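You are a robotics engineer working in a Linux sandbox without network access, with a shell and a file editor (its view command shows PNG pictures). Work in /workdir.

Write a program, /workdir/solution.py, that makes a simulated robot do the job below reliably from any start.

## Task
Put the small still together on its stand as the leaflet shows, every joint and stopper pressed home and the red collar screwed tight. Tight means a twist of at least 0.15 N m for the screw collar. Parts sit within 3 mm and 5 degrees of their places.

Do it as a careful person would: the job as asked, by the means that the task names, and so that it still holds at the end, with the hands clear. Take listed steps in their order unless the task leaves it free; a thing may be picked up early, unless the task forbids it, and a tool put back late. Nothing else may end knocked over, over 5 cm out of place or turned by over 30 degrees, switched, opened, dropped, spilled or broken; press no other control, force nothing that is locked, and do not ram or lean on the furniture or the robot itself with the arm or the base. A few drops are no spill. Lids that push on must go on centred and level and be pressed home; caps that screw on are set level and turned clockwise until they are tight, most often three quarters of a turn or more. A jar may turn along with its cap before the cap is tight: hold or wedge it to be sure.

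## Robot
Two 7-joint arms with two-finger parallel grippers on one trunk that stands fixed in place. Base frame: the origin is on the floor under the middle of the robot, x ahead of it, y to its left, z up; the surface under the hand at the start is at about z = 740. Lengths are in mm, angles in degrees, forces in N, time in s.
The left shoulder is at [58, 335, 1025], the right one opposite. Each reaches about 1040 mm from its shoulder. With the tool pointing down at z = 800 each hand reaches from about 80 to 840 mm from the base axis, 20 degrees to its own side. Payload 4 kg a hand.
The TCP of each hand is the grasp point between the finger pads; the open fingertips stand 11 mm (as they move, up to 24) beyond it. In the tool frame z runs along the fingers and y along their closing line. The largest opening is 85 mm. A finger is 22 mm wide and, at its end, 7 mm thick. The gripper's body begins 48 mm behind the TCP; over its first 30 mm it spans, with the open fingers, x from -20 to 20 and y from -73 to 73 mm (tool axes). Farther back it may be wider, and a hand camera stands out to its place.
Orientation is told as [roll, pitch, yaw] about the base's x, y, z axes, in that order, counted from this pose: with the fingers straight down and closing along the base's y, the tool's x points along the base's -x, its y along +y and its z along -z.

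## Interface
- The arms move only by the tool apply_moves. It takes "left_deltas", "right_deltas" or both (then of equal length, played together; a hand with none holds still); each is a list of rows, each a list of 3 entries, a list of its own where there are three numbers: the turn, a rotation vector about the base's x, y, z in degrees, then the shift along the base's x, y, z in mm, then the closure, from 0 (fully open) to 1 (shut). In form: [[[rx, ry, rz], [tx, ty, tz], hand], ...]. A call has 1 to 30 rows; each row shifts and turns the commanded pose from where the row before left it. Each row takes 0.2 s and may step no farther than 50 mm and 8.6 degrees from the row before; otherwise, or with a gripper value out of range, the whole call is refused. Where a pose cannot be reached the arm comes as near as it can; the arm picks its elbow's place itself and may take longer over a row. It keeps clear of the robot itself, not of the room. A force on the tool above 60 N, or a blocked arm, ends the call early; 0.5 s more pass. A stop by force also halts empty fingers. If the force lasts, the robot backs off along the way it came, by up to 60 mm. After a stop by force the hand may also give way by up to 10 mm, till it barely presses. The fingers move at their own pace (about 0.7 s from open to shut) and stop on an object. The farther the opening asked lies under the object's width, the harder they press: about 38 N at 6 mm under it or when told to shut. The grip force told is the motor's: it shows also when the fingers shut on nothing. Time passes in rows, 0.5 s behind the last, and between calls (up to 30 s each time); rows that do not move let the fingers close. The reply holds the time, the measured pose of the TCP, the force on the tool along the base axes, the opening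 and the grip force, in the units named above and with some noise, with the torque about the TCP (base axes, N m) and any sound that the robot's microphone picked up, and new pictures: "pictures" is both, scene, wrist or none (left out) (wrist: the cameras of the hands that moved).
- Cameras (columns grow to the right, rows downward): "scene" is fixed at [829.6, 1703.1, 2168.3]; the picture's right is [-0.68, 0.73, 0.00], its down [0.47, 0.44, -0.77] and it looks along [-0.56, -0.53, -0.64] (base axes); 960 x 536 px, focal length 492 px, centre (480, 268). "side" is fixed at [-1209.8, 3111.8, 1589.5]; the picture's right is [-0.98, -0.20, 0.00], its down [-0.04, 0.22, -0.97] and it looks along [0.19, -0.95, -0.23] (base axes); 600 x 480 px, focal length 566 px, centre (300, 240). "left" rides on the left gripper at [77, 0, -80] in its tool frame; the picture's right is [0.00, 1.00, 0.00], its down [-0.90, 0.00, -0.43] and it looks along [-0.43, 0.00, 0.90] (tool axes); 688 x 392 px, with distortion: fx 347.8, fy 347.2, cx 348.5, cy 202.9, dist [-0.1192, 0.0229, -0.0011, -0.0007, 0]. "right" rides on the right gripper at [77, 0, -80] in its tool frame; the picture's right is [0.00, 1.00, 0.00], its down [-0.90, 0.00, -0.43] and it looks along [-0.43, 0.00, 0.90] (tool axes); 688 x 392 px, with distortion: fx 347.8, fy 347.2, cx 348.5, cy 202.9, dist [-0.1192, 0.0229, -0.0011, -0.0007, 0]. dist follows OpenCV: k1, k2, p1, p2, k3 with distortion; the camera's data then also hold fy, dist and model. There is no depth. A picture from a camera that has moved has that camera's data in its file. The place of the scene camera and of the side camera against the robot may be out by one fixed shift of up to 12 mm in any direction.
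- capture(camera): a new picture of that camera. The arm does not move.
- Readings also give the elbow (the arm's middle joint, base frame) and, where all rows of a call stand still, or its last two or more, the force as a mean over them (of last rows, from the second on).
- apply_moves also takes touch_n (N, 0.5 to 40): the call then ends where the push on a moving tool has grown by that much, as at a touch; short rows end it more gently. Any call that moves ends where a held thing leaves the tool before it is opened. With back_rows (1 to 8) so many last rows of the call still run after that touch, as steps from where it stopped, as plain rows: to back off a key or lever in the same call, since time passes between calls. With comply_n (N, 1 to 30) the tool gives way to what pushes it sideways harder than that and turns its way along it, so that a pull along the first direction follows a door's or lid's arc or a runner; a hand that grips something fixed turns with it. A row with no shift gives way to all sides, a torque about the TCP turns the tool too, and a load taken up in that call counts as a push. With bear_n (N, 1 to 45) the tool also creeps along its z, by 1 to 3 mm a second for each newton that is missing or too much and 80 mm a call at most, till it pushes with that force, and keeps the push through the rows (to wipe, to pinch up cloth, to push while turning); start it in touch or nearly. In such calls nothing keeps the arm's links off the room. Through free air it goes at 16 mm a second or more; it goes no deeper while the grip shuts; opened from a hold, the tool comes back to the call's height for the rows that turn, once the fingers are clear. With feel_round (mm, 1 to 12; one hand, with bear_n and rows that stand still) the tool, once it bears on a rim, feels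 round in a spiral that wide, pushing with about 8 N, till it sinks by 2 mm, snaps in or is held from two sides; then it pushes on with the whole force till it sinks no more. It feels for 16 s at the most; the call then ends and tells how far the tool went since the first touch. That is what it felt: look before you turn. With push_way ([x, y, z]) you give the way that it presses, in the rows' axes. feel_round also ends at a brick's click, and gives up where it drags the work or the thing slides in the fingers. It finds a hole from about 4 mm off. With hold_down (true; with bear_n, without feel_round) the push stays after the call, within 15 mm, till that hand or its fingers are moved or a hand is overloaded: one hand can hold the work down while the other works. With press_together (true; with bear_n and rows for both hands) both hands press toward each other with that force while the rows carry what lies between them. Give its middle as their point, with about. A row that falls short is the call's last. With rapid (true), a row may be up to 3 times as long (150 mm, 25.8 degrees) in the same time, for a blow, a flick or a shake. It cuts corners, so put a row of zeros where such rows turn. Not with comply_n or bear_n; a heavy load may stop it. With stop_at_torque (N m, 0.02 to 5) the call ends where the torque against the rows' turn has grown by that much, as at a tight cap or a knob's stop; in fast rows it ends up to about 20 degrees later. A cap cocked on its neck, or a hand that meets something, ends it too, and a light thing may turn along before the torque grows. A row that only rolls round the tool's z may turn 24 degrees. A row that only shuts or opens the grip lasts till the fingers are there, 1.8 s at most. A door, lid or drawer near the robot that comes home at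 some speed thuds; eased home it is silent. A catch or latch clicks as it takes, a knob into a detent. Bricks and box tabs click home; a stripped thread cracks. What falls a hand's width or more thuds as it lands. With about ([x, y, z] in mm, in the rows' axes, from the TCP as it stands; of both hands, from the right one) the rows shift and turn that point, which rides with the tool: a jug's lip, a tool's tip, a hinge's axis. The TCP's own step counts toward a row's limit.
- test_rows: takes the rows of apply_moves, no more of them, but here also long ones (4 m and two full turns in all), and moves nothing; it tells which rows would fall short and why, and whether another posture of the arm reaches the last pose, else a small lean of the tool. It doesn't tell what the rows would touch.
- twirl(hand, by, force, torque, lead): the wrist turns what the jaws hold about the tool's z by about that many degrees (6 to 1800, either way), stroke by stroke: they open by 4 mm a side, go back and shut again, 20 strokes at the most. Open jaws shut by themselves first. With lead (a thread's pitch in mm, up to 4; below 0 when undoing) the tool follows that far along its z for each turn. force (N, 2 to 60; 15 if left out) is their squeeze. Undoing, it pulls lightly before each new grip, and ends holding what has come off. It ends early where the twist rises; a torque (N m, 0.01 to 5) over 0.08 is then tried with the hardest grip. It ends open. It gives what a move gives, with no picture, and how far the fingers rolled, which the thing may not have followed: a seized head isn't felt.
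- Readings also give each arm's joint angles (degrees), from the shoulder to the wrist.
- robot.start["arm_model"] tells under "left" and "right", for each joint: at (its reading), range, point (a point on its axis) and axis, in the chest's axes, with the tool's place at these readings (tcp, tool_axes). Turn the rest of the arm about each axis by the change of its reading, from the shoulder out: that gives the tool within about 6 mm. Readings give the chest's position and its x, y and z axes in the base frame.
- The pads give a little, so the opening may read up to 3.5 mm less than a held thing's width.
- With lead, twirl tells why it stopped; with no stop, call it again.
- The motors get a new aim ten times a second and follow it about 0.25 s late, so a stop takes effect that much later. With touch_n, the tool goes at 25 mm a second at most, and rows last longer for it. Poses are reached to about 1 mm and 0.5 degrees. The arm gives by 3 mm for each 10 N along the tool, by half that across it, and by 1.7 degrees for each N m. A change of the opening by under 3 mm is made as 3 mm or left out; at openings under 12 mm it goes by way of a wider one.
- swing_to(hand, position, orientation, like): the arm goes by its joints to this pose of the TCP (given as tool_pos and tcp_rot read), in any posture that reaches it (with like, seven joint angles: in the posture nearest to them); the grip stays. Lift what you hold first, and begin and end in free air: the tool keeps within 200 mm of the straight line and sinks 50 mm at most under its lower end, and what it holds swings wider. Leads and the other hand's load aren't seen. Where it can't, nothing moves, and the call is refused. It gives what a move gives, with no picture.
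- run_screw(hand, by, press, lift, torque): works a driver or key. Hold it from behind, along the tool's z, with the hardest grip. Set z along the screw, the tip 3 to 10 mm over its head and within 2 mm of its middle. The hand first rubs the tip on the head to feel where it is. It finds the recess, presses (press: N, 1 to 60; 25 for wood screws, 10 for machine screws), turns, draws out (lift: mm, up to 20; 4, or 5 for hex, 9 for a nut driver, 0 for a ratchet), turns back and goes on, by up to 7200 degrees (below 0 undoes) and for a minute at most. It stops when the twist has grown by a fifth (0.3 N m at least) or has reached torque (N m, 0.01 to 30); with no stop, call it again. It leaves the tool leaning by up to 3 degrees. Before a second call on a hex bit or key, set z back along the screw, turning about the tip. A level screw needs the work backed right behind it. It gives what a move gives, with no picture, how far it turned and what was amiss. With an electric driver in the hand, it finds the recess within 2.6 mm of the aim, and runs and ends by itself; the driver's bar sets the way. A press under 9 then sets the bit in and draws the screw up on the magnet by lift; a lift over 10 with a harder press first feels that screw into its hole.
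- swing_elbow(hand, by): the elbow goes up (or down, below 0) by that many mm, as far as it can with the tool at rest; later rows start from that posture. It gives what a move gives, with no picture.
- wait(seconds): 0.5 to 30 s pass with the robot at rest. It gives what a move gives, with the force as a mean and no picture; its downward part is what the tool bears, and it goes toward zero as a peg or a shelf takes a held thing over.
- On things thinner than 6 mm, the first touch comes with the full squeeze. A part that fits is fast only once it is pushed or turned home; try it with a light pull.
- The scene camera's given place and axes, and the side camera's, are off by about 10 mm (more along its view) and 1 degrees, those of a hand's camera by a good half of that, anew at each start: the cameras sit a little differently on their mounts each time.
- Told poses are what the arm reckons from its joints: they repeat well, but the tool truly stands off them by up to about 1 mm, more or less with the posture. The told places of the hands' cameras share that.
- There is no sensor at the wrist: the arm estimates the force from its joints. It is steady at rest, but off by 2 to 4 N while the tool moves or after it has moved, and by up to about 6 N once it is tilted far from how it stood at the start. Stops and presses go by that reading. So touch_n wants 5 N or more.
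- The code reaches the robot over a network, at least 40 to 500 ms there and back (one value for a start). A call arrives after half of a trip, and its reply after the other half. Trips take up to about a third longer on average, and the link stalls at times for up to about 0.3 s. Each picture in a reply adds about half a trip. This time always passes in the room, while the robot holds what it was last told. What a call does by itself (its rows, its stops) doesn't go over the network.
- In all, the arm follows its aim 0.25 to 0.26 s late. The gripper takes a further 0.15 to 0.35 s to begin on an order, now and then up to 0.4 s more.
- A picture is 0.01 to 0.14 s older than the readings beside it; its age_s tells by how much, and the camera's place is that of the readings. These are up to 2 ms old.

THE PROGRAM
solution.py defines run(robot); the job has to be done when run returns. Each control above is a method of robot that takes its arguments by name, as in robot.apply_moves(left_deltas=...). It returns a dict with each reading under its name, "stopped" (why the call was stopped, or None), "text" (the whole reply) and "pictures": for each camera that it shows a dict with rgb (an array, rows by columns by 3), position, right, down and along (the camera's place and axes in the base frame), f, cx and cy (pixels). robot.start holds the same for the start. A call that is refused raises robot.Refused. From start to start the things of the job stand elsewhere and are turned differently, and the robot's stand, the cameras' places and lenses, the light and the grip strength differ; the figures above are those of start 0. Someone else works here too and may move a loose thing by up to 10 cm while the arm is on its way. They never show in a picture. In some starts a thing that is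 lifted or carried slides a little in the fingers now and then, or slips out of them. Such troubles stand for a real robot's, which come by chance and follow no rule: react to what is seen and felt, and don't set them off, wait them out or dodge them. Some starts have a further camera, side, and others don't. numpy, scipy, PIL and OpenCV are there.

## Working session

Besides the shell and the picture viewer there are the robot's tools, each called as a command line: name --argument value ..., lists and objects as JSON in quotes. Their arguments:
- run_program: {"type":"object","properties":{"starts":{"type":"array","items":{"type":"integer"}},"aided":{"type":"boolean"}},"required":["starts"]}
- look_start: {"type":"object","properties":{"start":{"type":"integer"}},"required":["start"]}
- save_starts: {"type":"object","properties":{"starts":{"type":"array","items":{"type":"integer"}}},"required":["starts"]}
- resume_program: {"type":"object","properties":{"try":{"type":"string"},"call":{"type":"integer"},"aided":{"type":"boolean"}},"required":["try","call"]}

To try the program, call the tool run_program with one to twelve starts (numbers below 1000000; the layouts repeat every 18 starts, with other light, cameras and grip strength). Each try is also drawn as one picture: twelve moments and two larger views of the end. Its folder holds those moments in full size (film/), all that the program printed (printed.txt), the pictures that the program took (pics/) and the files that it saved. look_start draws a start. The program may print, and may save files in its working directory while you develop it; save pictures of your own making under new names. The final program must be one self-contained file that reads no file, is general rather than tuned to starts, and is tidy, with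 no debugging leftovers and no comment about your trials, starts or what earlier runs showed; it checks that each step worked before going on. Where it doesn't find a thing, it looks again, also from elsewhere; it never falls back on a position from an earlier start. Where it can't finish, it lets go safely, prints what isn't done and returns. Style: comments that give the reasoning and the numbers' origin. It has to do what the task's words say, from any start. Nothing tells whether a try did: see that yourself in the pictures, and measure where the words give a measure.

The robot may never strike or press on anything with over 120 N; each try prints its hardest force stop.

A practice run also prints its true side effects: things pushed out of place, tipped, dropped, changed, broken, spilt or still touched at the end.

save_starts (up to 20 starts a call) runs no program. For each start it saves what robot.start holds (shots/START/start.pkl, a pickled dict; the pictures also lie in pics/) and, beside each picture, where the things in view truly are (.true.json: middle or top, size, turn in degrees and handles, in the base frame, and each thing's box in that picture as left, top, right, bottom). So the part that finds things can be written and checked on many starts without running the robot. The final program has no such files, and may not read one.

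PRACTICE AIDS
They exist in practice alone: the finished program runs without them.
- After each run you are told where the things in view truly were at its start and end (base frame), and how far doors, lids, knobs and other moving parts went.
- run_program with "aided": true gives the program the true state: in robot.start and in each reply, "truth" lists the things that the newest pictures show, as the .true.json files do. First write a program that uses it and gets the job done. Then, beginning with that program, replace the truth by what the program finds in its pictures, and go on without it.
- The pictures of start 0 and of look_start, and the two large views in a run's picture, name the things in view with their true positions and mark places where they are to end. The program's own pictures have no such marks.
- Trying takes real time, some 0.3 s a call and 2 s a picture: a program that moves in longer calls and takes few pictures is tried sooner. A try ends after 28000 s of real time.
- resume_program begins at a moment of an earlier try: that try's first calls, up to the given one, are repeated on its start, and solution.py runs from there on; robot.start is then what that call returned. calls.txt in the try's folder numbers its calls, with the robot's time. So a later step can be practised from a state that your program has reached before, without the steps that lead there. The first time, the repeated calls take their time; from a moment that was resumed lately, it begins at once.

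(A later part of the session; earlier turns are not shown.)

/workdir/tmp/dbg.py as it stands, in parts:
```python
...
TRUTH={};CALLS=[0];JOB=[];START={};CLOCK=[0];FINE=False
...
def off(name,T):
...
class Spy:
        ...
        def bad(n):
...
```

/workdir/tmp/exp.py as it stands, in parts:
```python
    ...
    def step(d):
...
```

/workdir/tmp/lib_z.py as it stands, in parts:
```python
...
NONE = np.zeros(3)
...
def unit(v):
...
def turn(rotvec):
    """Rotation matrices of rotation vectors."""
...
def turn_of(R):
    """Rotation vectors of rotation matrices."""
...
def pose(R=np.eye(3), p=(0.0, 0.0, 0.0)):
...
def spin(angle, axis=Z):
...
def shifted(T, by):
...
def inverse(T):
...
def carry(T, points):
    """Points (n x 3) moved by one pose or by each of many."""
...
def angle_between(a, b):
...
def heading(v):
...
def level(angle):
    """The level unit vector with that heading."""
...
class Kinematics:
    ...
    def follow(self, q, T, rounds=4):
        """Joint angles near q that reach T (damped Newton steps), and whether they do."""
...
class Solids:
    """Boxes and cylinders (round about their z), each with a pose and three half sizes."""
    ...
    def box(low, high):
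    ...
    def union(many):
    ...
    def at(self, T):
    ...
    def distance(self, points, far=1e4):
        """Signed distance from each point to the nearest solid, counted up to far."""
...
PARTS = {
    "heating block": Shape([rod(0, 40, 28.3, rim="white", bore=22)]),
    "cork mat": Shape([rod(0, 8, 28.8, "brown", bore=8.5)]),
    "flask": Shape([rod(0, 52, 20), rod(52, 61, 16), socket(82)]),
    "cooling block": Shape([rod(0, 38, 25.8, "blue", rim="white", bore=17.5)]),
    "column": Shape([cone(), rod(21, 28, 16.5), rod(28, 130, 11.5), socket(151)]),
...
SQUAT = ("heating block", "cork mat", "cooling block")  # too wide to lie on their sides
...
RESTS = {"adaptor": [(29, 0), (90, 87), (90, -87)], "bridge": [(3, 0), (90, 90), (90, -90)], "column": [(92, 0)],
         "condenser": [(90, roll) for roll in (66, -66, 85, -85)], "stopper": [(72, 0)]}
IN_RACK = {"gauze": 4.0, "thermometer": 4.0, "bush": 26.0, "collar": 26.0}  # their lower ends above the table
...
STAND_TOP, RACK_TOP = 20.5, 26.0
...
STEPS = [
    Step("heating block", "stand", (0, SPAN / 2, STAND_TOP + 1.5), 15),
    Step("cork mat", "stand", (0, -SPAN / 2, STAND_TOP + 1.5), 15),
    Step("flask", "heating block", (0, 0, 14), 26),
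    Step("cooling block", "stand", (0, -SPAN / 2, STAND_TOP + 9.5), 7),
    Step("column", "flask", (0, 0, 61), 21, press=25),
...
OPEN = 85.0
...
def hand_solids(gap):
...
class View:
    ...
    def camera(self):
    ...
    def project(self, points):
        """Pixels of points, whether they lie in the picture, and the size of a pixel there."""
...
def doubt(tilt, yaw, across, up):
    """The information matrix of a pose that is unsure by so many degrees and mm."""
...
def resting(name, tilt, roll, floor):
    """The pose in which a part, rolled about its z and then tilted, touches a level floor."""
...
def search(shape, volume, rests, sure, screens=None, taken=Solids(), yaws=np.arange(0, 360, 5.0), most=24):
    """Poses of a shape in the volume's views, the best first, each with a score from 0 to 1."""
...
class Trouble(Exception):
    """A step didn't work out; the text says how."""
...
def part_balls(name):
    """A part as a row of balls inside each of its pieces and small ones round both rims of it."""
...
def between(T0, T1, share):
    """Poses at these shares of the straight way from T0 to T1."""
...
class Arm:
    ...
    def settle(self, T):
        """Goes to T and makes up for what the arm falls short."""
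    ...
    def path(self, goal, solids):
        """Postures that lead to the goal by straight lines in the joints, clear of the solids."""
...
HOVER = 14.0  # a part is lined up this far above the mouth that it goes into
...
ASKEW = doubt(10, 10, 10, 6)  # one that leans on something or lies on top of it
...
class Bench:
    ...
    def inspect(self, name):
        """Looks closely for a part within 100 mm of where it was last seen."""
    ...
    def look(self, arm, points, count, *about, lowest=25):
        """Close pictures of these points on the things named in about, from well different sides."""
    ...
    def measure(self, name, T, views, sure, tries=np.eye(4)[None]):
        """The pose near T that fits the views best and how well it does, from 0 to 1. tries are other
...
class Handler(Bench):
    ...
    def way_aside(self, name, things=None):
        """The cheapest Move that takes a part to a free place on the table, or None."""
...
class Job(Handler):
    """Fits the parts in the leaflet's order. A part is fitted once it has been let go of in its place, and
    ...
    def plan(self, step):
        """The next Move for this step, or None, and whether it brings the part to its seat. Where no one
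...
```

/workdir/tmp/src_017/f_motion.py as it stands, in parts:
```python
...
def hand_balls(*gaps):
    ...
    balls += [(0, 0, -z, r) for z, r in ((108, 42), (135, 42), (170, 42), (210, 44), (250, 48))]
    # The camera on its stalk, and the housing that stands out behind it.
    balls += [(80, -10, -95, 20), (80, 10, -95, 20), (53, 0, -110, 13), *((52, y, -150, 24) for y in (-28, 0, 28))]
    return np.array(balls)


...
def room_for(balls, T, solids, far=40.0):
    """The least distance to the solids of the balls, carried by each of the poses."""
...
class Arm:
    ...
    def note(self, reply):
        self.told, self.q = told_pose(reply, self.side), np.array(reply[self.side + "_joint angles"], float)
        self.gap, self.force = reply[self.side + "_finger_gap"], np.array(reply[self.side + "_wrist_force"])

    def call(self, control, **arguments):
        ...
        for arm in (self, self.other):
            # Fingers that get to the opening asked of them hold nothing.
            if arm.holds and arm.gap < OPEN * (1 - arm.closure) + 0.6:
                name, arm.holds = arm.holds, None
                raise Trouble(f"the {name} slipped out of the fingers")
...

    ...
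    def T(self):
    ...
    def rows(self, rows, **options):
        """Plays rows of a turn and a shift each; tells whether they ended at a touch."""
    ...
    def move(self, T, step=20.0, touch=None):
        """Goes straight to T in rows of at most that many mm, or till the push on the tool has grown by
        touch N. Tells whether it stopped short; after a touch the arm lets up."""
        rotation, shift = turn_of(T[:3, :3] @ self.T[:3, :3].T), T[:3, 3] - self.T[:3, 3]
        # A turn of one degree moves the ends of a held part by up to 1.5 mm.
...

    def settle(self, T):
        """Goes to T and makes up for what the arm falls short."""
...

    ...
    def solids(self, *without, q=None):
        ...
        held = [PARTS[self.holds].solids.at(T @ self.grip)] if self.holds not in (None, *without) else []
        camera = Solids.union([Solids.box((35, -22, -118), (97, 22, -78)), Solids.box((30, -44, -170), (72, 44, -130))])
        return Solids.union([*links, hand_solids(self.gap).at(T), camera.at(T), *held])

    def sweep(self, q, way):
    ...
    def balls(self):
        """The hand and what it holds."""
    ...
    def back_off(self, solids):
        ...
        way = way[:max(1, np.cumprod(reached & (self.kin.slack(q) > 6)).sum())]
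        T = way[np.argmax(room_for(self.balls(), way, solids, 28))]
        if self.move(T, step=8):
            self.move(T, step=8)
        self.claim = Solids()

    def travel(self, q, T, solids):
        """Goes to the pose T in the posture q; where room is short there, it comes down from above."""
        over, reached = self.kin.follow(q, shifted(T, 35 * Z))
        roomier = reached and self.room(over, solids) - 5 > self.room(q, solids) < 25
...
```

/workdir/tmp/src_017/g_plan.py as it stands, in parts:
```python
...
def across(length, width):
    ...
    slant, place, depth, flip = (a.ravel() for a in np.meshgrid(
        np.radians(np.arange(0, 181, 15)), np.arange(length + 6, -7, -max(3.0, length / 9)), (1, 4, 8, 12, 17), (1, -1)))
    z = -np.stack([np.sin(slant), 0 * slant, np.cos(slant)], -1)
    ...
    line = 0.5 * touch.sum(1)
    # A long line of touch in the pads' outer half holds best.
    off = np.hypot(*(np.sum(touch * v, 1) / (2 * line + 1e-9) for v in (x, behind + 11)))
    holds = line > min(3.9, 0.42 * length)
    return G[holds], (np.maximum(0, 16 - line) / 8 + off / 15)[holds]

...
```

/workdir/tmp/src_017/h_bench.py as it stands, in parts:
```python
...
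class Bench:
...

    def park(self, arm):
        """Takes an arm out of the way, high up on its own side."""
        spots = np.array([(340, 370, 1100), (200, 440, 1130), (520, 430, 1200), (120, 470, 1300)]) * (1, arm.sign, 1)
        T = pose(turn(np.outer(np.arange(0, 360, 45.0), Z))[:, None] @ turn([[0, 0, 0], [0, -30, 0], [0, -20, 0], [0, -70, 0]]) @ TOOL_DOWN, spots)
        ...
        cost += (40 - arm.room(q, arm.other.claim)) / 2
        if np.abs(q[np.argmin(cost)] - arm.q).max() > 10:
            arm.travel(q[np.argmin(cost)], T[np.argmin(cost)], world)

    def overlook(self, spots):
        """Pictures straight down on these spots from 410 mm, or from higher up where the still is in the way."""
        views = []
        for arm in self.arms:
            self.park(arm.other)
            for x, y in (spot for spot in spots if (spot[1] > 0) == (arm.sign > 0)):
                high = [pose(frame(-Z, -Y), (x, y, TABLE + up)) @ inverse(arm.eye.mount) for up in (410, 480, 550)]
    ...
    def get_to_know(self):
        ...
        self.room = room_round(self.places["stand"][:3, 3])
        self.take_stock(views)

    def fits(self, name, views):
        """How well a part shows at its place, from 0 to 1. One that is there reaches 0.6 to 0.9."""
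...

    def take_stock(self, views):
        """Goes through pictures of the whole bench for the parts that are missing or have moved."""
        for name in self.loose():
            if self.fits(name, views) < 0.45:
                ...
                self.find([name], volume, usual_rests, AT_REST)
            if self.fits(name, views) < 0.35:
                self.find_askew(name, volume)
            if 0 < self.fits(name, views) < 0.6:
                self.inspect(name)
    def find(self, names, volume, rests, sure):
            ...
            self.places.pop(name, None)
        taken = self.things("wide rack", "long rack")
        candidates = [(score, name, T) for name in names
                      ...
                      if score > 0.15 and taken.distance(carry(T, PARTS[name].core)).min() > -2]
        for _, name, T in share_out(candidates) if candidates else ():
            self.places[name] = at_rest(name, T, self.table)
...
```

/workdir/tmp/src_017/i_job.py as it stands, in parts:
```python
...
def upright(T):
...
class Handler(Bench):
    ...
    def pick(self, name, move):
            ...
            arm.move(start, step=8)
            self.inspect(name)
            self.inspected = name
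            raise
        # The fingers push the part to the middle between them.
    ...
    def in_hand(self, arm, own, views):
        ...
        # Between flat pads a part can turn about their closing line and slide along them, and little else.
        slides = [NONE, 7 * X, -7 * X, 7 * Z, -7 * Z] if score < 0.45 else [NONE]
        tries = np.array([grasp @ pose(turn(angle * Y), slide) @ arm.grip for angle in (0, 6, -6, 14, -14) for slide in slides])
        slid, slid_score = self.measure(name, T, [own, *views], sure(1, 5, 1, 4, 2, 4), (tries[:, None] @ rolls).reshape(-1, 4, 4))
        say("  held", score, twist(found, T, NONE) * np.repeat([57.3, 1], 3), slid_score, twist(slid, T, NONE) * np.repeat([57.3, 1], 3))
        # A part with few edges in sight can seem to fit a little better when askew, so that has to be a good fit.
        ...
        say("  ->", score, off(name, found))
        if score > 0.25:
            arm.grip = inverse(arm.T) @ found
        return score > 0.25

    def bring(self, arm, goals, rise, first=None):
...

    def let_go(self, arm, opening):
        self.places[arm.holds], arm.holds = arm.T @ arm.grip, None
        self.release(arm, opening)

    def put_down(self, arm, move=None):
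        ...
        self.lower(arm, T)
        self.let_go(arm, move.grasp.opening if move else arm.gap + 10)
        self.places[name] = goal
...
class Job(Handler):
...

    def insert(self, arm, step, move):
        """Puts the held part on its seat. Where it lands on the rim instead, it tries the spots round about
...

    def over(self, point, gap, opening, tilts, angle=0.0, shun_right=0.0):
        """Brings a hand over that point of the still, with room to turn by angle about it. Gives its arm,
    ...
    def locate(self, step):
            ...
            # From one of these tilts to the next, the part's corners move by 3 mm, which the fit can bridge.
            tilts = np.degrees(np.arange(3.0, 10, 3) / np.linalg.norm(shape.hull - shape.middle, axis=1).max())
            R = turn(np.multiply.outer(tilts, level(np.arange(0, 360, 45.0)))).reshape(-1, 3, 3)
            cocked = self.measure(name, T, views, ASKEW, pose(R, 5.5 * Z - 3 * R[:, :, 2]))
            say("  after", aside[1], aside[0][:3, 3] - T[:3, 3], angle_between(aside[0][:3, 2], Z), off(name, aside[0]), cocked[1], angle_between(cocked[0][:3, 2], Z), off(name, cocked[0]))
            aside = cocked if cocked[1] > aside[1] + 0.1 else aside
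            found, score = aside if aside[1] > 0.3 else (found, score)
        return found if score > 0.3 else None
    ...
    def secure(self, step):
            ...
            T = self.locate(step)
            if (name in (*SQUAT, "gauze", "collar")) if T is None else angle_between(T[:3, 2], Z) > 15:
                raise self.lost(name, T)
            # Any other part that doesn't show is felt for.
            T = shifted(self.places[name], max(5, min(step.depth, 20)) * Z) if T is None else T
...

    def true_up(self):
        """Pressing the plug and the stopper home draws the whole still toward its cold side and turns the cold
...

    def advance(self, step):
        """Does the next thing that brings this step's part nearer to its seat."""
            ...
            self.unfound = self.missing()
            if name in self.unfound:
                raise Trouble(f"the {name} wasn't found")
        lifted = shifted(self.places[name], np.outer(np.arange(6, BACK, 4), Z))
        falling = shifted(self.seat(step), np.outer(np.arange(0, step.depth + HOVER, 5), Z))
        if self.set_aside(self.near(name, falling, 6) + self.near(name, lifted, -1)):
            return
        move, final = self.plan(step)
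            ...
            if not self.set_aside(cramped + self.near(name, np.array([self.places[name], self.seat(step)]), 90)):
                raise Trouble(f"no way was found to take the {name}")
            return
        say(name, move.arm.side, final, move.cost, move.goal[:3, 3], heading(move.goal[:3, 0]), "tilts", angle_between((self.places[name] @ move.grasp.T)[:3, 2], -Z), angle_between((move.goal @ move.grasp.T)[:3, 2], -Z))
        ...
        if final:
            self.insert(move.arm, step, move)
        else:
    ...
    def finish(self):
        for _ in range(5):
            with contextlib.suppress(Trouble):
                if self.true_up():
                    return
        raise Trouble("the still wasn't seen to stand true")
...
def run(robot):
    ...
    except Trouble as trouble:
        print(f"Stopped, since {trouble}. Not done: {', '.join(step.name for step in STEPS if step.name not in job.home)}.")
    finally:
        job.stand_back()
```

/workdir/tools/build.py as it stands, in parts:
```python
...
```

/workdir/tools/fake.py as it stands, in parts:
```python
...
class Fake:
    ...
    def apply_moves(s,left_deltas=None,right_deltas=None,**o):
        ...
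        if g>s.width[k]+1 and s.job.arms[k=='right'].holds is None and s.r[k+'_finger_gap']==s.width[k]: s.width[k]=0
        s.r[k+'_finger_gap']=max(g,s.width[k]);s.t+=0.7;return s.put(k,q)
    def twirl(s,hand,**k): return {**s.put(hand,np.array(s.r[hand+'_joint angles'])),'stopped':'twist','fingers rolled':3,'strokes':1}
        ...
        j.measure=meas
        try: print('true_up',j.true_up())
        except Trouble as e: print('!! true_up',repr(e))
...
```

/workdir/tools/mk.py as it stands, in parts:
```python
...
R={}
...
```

```bash
cd /workdir && cat > tmp/e1.py <<'E'
from ed import edit
edit('src/f_motion.py',
'''    # The camera on its stalk, and the housing that stands out behind it.
    balls += [(80, -10, -95, 20), (80, 10, -95, 20), (53, 0, -110, 13), *((52, y, -150, 24) for y in (-28, 0, 28))]
''','''    # The camera on its stalk, the housing that stands out behind it, and the box on the other side.
    balls += [(80, -10, -95, 20), (80, 10, -95, 20), (53, 0, -110, 13), *((52, y, -150, 24) for y in (-28, 0, 28))]
    balls += [(-44, y, z, 13.5) for y in (-8, 8) for z in (-91, -111)]
''',
'''        self.gap, self.force = reply[self.side + "_finger_gap"], np.array(reply[self.side + "_wrist_force"])
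''','''        self.gap, self.squeeze = reply[self.side + "_finger_gap"], reply[self.side + "_grip_force"]
        self.force = np.array(reply[self.side + "_wrist_force"])
''',
'''            # Fingers that get to the opening asked of them hold nothing.
            if arm.holds and arm.gap < OPEN * (1 - arm.closure) + 0.6:
''','''            # Empty fingers get to the opening asked of them, and press only if that is none.
            if arm.holds and arm.gap < OPEN * (1 - arm.closure) + 0.6 and (arm.squeeze < 2 or arm.gap < 1.6):
''',
('''        rotation, shift = turn_of(T[:3, :3] @ self.T[:3, :3].T), T[:3, 3] - self.T[:3, 3]''','''    def settle'''),
'''        for _ in range(1 if touch else 3):
            rotation, shift = turn_of(T[:3, :3] @ self.T[:3, :3].T), T[:3, 3] - self.T[:3, 3]
            # A turn of one degree moves the ends of a held part by up to 1.5 mm.
            count = int(max(1, np.ceil(np.linalg.norm(shift) / step), np.ceil(np.linalg.norm(rotation) / min(6, step / 1.5))))
            if not any(self.rows([(rotation / count, shift / count)] * min(30, count - done), **{"touch_n": touch} if touch else {})
                       for done in range(0, count, 30)):
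                return False
        return True

''',
'''        camera = Solids.union([Solids.box((35, -22, -118), (97, 22, -78)), Solids.box((30, -44, -170), (72, 44, -130))])
        return Solids.union([*links, hand_solids(self.gap).at(T), camera.at(T), *held])
''','''        extras = [Solids.box((35, -22, -118), (97, 22, -78)), Solids.box((30, -44, -170), (72, 44, -130)),
                  Solids.box((-53, -16, -120), (-32, 16, -83))]
        return Solids.union([*links, Solids.union([hand_solids(self.gap), *extras]).at(T), *held])
''',
'''        T = way[np.argmax(room_for(self.balls(), way, solids, 28))]
        if self.move(T, step=8):
            self.move(T, step=8)
''','''        self.move(way[np.argmax(room_for(self.balls(), way, solids, 28))], step=8)
''',
'''        """Goes to the pose T in the posture q; where room is short there, it comes down from above."""
''','''        """Goes to the pose T in the posture q. Where room is short, it sets out upward and comes down from above."""
        way = shifted(self.T, np.outer(np.arange(0, 31, 5.0), Z))
        room = room_for(self.balls(), way, solids)
        if room[0] < min(6, room.min() + 1, room[-1] - 10) and self.kin.follow(self.q, way[-1])[1]:
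            say("  rise", room)
            self.move(way[-1], step=5)
''')
edit('src/g_plan.py','(1, 4, 8, 12, 17)','(1, 4, 6, 8, 12, 17)',
'''    # A long line of touch in the pads' outer half holds best.
''','''    # A long line of touch in the pads' outer half holds best; from a very short one a part may spring out.
''',
'(np.maximum(0, 16 - line) / 8 + off / 15)[holds]','(np.maximum(0, 16 - line) / 8 + np.maximum(0, 7 - line) / 2 + off / 15)[holds]')
edit('src/h_bench.py',
'''    def park(self, arm):
        """Takes an arm out of the way, high up on its own side."""
''','''    def park(self, arm, make_room=True):
        """Takes an arm out of the way, high up on its own side."""
''',
'''        if np.abs(q[np.argmin(cost)] - arm.q).max() > 10:
            arm.travel(q[np.argmin(cost)], T[np.argmin(cost)], world)
''','''        try:
            if np.abs(q[np.argmin(cost)] - arm.q).max() > 10:
                arm.travel(q[np.argmin(cost)], T[np.argmin(cost)], world)
        except NoWay:
            if not make_room:
                raise
            self.park(arm.other, False)
            self.park(arm, False)
''',
'''        self.take_stock(views)

''','''        self.take_stock(views, 0.35)

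''',
'''    def take_stock(self, views):
        """Goes through pictures of the whole bench for the parts that are missing or have moved."""
''','''    def take_stock(self, views, good=0.6):
        """Goes through pictures of the whole bench for the parts that are missing or have moved. One that
        fits less than good in its usual rests may have fallen, and is sought in all others too."""
''',
'''            if self.fits(name, views) < 0.35:
                self.find_askew(name, volume)
            if 0 <''','''            if self.fits(name, views) < good:
                self.find_askew(name, volume)
            if 0 <''',
('''        taken = self.things("wide rack", "long rack")''','''        for _, name, T in share_out'''),
'''        candidates = []
        for name in names:
            taken = self.things(*("wide rack", "long rack") * (IN_RACK.get(name, RACK_TOP) < RACK_TOP))
            found = search(PARTS[name], volume, rests(name, self.table), sure, self.screens(), taken)
            candidates += [(score, name, T) for score, T in found if score > 0.15 and taken.distance(carry(T, PARTS[name].core)).min() > -2]
''')
E
cat tools/ed.py; PYTHONPATH=tools python tmp/e1.py; cat tmp/t7.py tools/state.py tools/stock.py
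```

```text
def edit(f,*pairs):
    f='/workdir/'+f;s=open(f).read()
    for a,b in zip(pairs[::2],pairs[1::2]):
        if isinstance(a,tuple):
            i=s.index(a[0]);j=s.index(a[1],i+1) if a[1] else len(s);s=s[:i]+b+s[j:]
        else:
            assert s.count(a)==1,(f,s.count(a),a);s=s.replace(a,b)
    open(f,'w').write(s)
import sys;sys.path.insert(0,'/workdir/tools')
from common import *
def bench_of(V):
    d=V[0].d;b=Bench.__new__(Bench);b.places=dict(d['places']);b.fitted=d['fitted'];b.arms=[];return b
def test(run,call,n,name):
    V=views_of(run,(call,n));b=bench_of(V);t=V[-1].d['truth'][TRUE[name]];print(run,name,'true',t['centre'],t['tilt'])
    b.places.pop(name,None);vol=b.volume(V)
    for rests,sure in ((usual_rests,AT_REST),(odd_rests,ASKEW)):
        t0=time.time();c=search(PARTS[name],vol,rests(name,b.table),sure,b.screens(),b.things('wide rack','long rack'))
        print(rests.__name__,'%.1fs'%(time.time()-t0))
        for s,T in c[:5]: print('   %.2f'%s,carry(T,[PARTS[name].middle])[0].round(),'t%.0f'%angle_between(T[:3,2],Z),'fits %.2f'%b.measure(name,T,V,UNMOVED)[1],'in',sum(bool(v.project(T[:3,3])[1]) for v in V))
if __name__=='__main__':
    test('017_start57',739,12,'bush')
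    test('017_start56',118,12,'heating block')
import sys;sys.path.insert(0,'/workdir/tools')
from fake import *
def restore(f):
    S=pickle.load(open(f,'rb'));n=int(f.split('start')[1].split('/')[0])%18
    r=Fake(n);r.start=r.r={**r.start,**S['start']};r.r=dict(r.start);r.kin={k:Kinematics(r.start,k) for k in SIDES}
    j=r.job=Job(r);j.places,j.fitted=S['places'],S['fitted'];j.home=set(j.fitted);j.room=room_round(j.places['stand'][:3,3])
    for a in j.arms: j.park(a)
    return j
import sys;sys.path.insert(0,'/workdir/tools')
from common import *
for run in (sys.argv[1:] if sys.argv[1][0]=='0' and len(sys.argv[1])>3 else SURVEYS[int(sys.argv[1])::2]):
    t=time.time();b,V,TR=load_survey(run);b.places={k:b.places[k] for k in FIXTURES};b.take_stock(V)
    E={n:carry(b.places[n],[PARTS[n].middle])[0]-TR[TRUE[n]]['centre'] for n in PARTS if n in b.places and TRUE[n] in TR}
    print(run,'bad',{n:(E[n].round().tolist(),round(float(b.fits(n,V)),2)) for n in E if np.linalg.norm(E[n])>3.5},'missing',b.missing() or '','weak',{n:round(float(b.fits(n,V)),2) for n in b.weak},'flask %.2f'%b.fits('flask',V),'%ds'%(time.time()-t),flush=True)
```

```bash
cd /workdir && cat > tmp/e2.py <<'E'
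from ed import edit
edit('src/i_job.py',
'''        slides = [NONE, 7 * X, -7 * X, 7 * Z, -7 * Z] if score < 0.45 else [NONE]
''','''        slides = [NONE, 7 * X, -7 * X, 7 * Z, -7 * Z] if score < 0.45 else [NONE]
        if score < 0.25:
            slides += list(np.outer((14, 21, 28), unit(-arm.T[2, :3] * (1, 0, 1))))
''',
'''        if score > 0.25:
            arm.grip = inverse(arm.T) @ found
        return score > 0.25
''','''        # The fingers hide so much of the bush that, but for a good fit, its place is known better from the pick.
        if score > (0.55 if name == "bush" else 0.25):
            arm.grip = inverse(arm.T) @ found
        return score > 0.25 or name == "bush"
''',
('''    def insert(self, arm, step, move):''','''    def over('''),
'''    def insert(self, arm, step, goal):
        """Puts the held part on its seat. Where it lands on the rim instead, it tries the spots round about
        and then looks again."""
        for _ in range(3):
            seated, mouth = self.line_up(arm, step, goal)
            try:
                arm.settle(shifted(seated, np.clip(arm.T[2, 3] - seated[2, 3], step.depth + 4, step.depth + HOVER) * Z))
                start = self.hook(arm, seated, mouth) if step.name == "bridge" else shifted(seated, (step.depth + 4) * Z)
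                if start is not None and any(self.enter(arm, step, shifted(seated, aside), shifted(start, aside)) for aside in ASIDES):
                    return
                raise Stuck
            except Trouble as trouble:
                arm.move(shifted(arm.T, max(0, seated[2, 3] + step.depth + HOVER - arm.T[2, 3]) * Z), step=5)
                if not isinstance(trouble, Stuck):
                    raise
        self.shunned.append(seated)
        raise Trouble(f"the {step.name} doesn't go onto its seat")

''')
E
echo
```

```text
(no output)
```

```bash
cd /workdir && cat > tmp/e2.py <<'E'
from ed import edit
edit('src/i_job.py',
'''        slides = [NONE, 7 * X, -7 * X, 7 * Z, -7 * Z] if score < 0.45 else [NONE]
''','''        slides = [NONE, 7 * X, -7 * X, 7 * Z, -7 * Z] if score < 0.45 else [NONE]
        if score < 0.25:
            slides += list(np.outer((14, 21, 28), unit(-arm.T[2, :3] * (1, 0, 1))))
''',
'''        if score > 0.25:
            arm.grip = inverse(arm.T) @ found
        return score > 0.25
''','''        # The fingers hide so much of the bush that, but for a good fit, its place is known better from the pick.
        if score > (0.55 if name == "bush" else 0.25):
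            arm.grip = inverse(arm.T) @ found
        return score > 0.25 or name == "bush"
''',
'''    def let_go(self, arm, opening):
        self.places[arm.holds], arm.holds = arm.T @ arm.grip, None
''','''    def let_go(self, arm, name, opening):
        self.places[name], arm.holds = arm.T @ arm.grip, None
''',
'self.let_go(arm, move.grasp.opening if move else arm.gap + 10)','self.let_go(arm, name, move.grasp.opening if move else arm.gap + 10)',
('''    def insert(self, arm, step, move):''','''    def over('''),
'''    def insert(self, arm, step, goal):
        """Puts the held part on its seat. Where it lands on the rim instead, it tries the spots round about
        and then looks again."""
        for _ in range(3):
            (seated, mouth), inside = self.line_up(arm, step, goal), False
            try:
                arm.settle(shifted(seated, np.clip(arm.T[2, 3] - seated[2, 3], step.depth + 4, step.depth + HOVER) * Z))
                start = self.hook(arm, seated, mouth) if step.name == "bridge" else shifted(seated, (step.depth + 4) * Z)
                inside = start is not None and any(self.enter(arm, step, shifted(seated, aside), shifted(start, aside)) for aside in ASIDES)
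            finally:
                if not inside:
                    arm.move(shifted(arm.T, max(0, seated[2, 3] + step.depth + HOVER - arm.T[2, 3]) * Z), step=5)
            if inside:
                return
        self.shunned.append(seated)
        raise Trouble(f"the {step.name} doesn't go onto its seat")

    def add(self, step, move):
        """Carries the held part to the still and leaves it in its place."""
        name, arm = step.name, move.arm
        goal = self.bring(arm, self.goals(step)[0], step.depth - step.short + HOVER, move.goal)
        try:
            self.insert(arm, step, goal)
        except Trouble as trouble:
            # A part that slips out right over its seat most likely lands there, and is checked like any other.
            say("!!", trouble)
            if arm.holds:
                raise
        self.fitted.append(name)
        self.let_go(arm, name, move.grasp.opening)
        self.places[name] = pose(upright(self.places[name])[:3, :3], self.seat(step)[:3, 3])
        if name == "bridge":
            self.move_tower(upright(self.tower_foot()))
        self.placer = arm

''',
'self.insert(move.arm, step, move)','self.add(step, move)',
'''            tilts = np.degrees(np.arange(3.0, 10, 3) / np.linalg.norm(shape.hull - shape.middle, axis=1).max())
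            R = turn(np.multiply.outer(tilts, level(np.arange(0, 360, 45.0)))).reshape(-1, 3, 3)
            cocked = self.measure(name, T, views, ASKEW, pose(R, 5.5 * Z - 3 * R[:, :, 2]))
''','''            tilts = np.degrees(np.arange(3.0, 10, 3) / np.linalg.norm(shape.hull - shape.middle, axis=1).max())
            R = turn(np.multiply.outer(tilts, level(np.arange(0, 360, 45.0)))).reshape(-1, 3, 3)
            # A wide part that has missed its peg leans away from it.
            away = np.multiply.outer((0, 8, 16) if name in SQUAT else (0,), unit(R[:, :, 2] * (1, 1, 0)) + Z / 4)
            cocked = self.measure(name, T, views, ASKEW, pose(R, 5.5 * Z - 3 * R[:, :, 2] + away).reshape(-1, 4, 4))
''',
'''            if (name in (*SQUAT, "gauze", "collar")) if T is None else angle_between(T[:3, 2], Z) > 15:
                raise self.lost(name, T)
''','''            if T is None and name in (*SQUAT, "gauze", "collar"):
                raise self.lost(name)
            if T is not None and (angle_between(T[:3, 2], Z) > 15 or name in SQUAT and np.linalg.norm((T - self.places[name])[:2, 3]) > 5):
                raise self.lost(name, T)
''',
('''    def true_up(self):''','''    def advance('''),
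'''    def nudge(self, names, error):
        """Takes one of these fitted parts, which stand off their places by the pose error, and takes that back.
        Arm and still give, so the hand goes half as far again."""
        places = dict(self.places)
        self.places.update({name: error @ places[name] for name in names})
        try:
            self.placer = arm = self.take_hold(names, self.arms)
        finally:
            self.places = places
        arm.move(between(arm.T, inverse(error) @ arm.T, 1.5), step=1)
        self.release(arm, arm.gap + 10)

    def true_up(self, slack):
        """Pressing the plug and the stopper home turns the cold tower and draws the whole still toward it, each
        by up to 4 mm. Tells whether both are within that many mm; else it puts one of them right."""
        steps = [step for step in STEPS if step.name in ("plug", "stopper", "collar")]
        seats = np.array([self.seat(step) for step in steps])
        views = self.look(self.placer.other, seats[:, :3, 3] + 15 * Z, 3, "plug", "stopper", "collar", "bridge", "drying tube", "thermometer")
        fits = [self.measure(step.name, T, views, IN_STILL, pose(p=3 * ASIDES)) for step, T in zip(steps, seats)]
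        say("  still", *(x for step, (T, score), seat in zip(steps, fits, seats) for x in (score, T[:3, 3] - seat[:3, 3], off(step.name, T))))
        if min(score for _, score in fits) < 0.15:
            raise Trouble("the finished still can't be made out")
        plug, stopper, collar = (T[:3, 3] for T, _ in fits)
        drawn, axis = (stopper + collar - seats[1:, :3, 3].sum(0))[1] / 2, pose(p=stopper)
        say("  true up", drawn, (plug - stopper)[0])
        if abs(plug - stopper)[0] > slack:
            self.nudge(("drying tube", "plug"), axis @ spin(heading(plug - stopper) + 90) @ inverse(axis))
        elif abs(drawn) > slack:
            self.nudge(("bridge",), pose(p=drawn * Y))
        else:
            return True
        return False

''',
'''            if name in self.unfound:
                raise Trouble(f"the {name} wasn't found")
''','''            if name in self.unfound:
                # From above, a part that has fallen into its place is hard to tell from the one under it.
                self.places[name] = self.seat(step)
                self.fitted.append(name)
                raise Trouble(f"the {name} wasn't found")
''',
'''                raise Trouble(f"no way was found to take the {name}")
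''','''                self.inspect(name)
                raise Trouble(f"no way was found to take the {name}")
''',
'''        for _ in range(5):
            with contextlib.suppress(Trouble):
                if self.true_up():
''','''        # The pictures are good to 1 mm and the still settles back a little, so each try asks for less.
        for slack in (1.5, 1.8, 2.1, 2.5, 3.0):
            with contextlib.suppress(Trouble):
                if self.true_up(slack):
''',
'''        print(f"Stopped, since {trouble}. Not done: {', '.join(step.name for step in STEPS if step.name not in job.home)}.")
''','''        left = [step.name for step in STEPS if step.name not in job.home]
        print(f"Stopped, since {trouble}. Not done: {', '.join([*left, 'setting the still true'])}.")
''')
E
PYTHONPATH=tools python tmp/e2.py; python - <<'E'
import re
s=open('/workdir/tools/fake.py').read()
s=s.replace("j.true_up())","j.true_up(1.5))")
s=s.replace("s.r[k+'_finger_gap']=max(g,s.width[k]);","s.r[k+'_finger_gap']=max(g,s.width[k]);s.r[k+'_grip_force']=30*(s.width[k]>g);")
open('/workdir/tools/fake.py','w').write(s)
E
cat >> tmp/t10.py <<'E'
j.park(a);print(a.T[:3,3],Lf.T[:3,3])
E
(timeout 250 python tmp/t10.py | tail -6) & 
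cat > tmp/t17.py <<'E'
import sys;sys.path.insert(0,'/workdir/tools');sys.path.insert(0,'/workdir/tmp')
from t7 import *
import build
for run,call,name in (('017_start57',747,'bush'),('017_start56',121,'heating block')):
    V=views_of(run,(call,12));b=bench_of(V);t=V[-1].d['truth'][TRUE[name]];b.places.pop(name,None);b.inspect=lambda n:print('inspect',n)
    b.take_stock(V);print(name,t['centre'],t['tilt'],name in b.places and (carry(b.places[name],[PARTS[name].middle]),angle_between(b.places[name][:3,2],Z),b.fits(name,V)))
E
timeout 250 python tmp/t17.py; wait
```

```text
room 25.134994077390132 35.13499407739013 99
things 40.0 105.0 0
other 26.138467257082624 36.138467257082624 99
24.599999999999994 [ 67.5  30.5   1.4 120.4 -52.9 -46.7 103.2]
[ 340. -370. 1100.] [ 520.  430. 1200.]
bush [637.0, -377.0, 772.0] 90 (array([[ 636.5 , -375.23,  772.38]]), np.float64(97.92339417851865), np.float64(0.7096164515869448))
inspect heating block
heating block [555.0, 84.0, 788.0] 14 (array([[315.72, 259.71, 779.23]]), np.float64(39.08841157689185), np.float64(0.2906902048015087))
```

```bash
cd /workdir && cat > tmp/t18.py <<'E'
import sys;sys.path.insert(0,'/workdir/tools');sys.path.insert(0,'/workdir/tmp')
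from t7 import *
V=views_of('017_start56',(121,12));b=bench_of(V);name='heating block';shape=PARTS[name];b.places.pop(name,None)
T=Job.seat(b,STEPS[0])
print(b.measure(name,T,V,doubt(1.5,3,2,2),pose(p=np.outer(np.arange(0,16,5.),Z)))[1])
tilts = np.degrees(np.arange(3.0, 10, 3) / np.linalg.norm(shape.hull - shape.middle, axis=1).max())
R = turn(np.multiply.outer(tilts, level(np.arange(0, 360, 45.0)))).reshape(-1, 3, 3)
away = np.multiply.outer((0, 8, 16), unit(R[:, :, 2] * (1, 1, 0)) + Z / 4)
F,s=b.measure(name, T, V, ASKEW, pose(R, 5.5 * Z - 3 * R[:, :, 2] + away).reshape(-1, 4, 4))
print(s,carry(F,[shape.middle]),angle_between(F[:3,2],Z),V[-1].d['truth'][TRUE[name]],T[:3,3])
ims=[overlay(v,[(shape,F)],3,box=(carry(F,[shape.middle])[0],70,450)) for v in V if v.project(F[:3,3])[1]];montage(ims,'/workdir/tmp/m.png',4)
E
timeout 100 python tmp/t18.py; (timeout 500 python tools/fake.py 0 3 5 8 13 | grep -E "==|!!|true_up|robot") > tmp/f1.txt & timeout 500 python tools/fake.py 1 2 6 10 15 | grep -E "==|!!|true_up|robot"; wait; cat tmp/f1.txt
```

```text
0.15150097865757337
0.7350128844246806 [[555.29  85.02 787.87]] 13.522744326457437 {'name': 'heating block', 'centre': [555.0, 84.0, 788.0], 'size': [57.0, 57.0, 40.0], 'yaw': 6.0, 'tilt': 14, 'foot_top_z': [759.0, 817.0]} [545.86  73.31 762.01]
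== layout 1
true_up False
true_up False
true_up True
robot 1537 s, 697 calls, 133 pics, cpu 121
== layout 2
true_up False
true_up False
true_up True
robot 1383 s, 638 calls, 129 pics, cpu 99
== layout 6
true_up False
true_up False
true_up True
robot 1340 s, 613 calls, 118 pics, cpu 91
== layout 10
true_up False
true_up False
true_up True
robot 1189 s, 540 calls, 112 pics, cpu 112
== layout 15
== layout 0
true_up False
true_up False
true_up True
robot 1275 s, 582 calls, 117 pics, cpu 98
== layout 3
true_up False
true_up False
true_up True
robot 1333 s, 612 calls, 124 pics, cpu 90
== layout 5
true_up False
true_up False
true_up True
robot 1367 s, 614 calls, 119 pics, cpu 83
== layout 8
true_up False
true_up False
true_up True
robot 1291 s, 588 calls, 119 pics, cpu 93
== layout 13
true_up False
true_up False
true_up True
robot 1392 s, 638 calls, 124 pics, cpu 105
```

View /workdir/tmp/m.png

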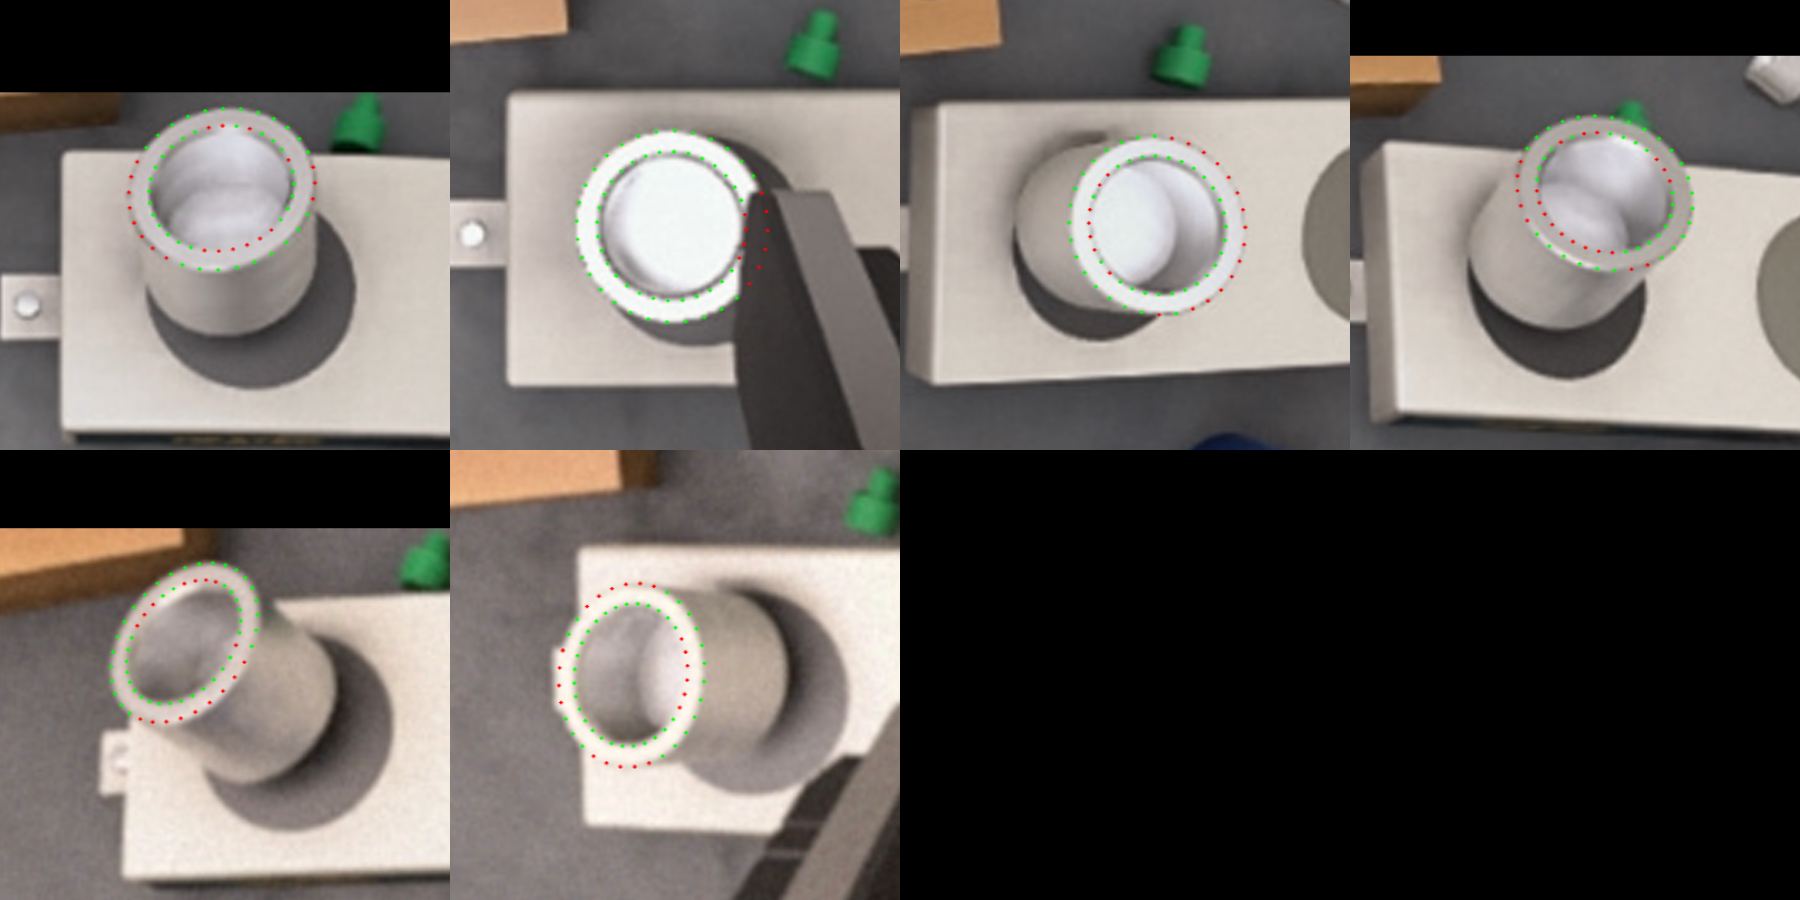

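```bash
cd /workdir && cat > tmp/exp.py <<'E'
_finish=Job.finish
def finish(self):
    try: _finish(self);say('FINISHED')
    except Trouble as e: say('FINISH',e)
    say('truth',*['%s%s t%s'%(n[:4],np.array(TRUTH[TRUE[n]]['centre'])-np.append(np.round((self.places['stand'][:2,3]-(45,12))/50)*50+(45,12),0),TRUTH[TRUE[n]].get('tilt')) for n in ('plug','stopper','collar','thermometer')])
    axis=pose(p=self.places['stopper'][:3,3]);self.placer=arm=self.take_hold(('drying tube','plug'),self.arms)
    arm.move(axis@spin(5.0*(-1)**CALLS[0])@inverse(axis)@arm.T,step=1);self.release(arm,arm.gap+10);say('turned',5*(-1)**CALLS[0])
    for s in (1.5,1.5):
        if self.true_up(s): break
    else: self.true_up(99)
Job.finish=finish
E
python tools/mk.py tmp/dbg.py tmp/exp.py && rm -rf tmp/src_018 && cp -r src tmp/src_018
cat > tmp/t19.py <<'E'
import sys;sys.path.insert(0,'/workdir/tools')
from state import *
import glob
L.say=lambda *a:None
rng=np.random.default_rng(1)
for run in ('017_start60','017_start54','017_start69'):
  for f in sorted(glob.glob(f'/workdir/runs/{run}/s0*.pkl')+glob.glob(f'/workdir/runs/{run}/s1*.pkl')):
    S=pickle.load(open(f,'rb'));step=STEPS[len(S['fitted'])]
    if step.name not in ('bush','stopper','thermometer','collar','drying tube','bridge'): continue
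    j=restore(f);name=step.name;st=j.places['stand'][:3,3];bad=[];n=0;t0=time.time()
    while n<10:
        d=rng.uniform((-130,-260),(190,260))
        tilt=RESTS.get(name,[(90,0)])[-1]
        T=shifted(spin(rng.uniform(0,360))@resting(name,*tilt,0),st+np.append(d,0))
        if room_for(part_balls(name),T,j.things(name))<1:
            T=shifted(T,STAND_TOP*Z)
            if room_for(part_balls(name),T,j.things(name))<-0.5 or abs(d[0])>45 or abs(d[1])>120: continue
        n+=1;j.places[name]=T
        if not j.way_aside(name) and not j.plan(step)[0]: bad.append((carry(T,[PARTS[name].middle])[0]-st).round().tolist())
    print(run,name,len(bad),bad,'%ds'%(time.time()-t0),flush=True)
E
nohup timeout 3000 python tmp/t19.py > tmp/t19.txt 2>&1 &
```

```text
(no output)
```

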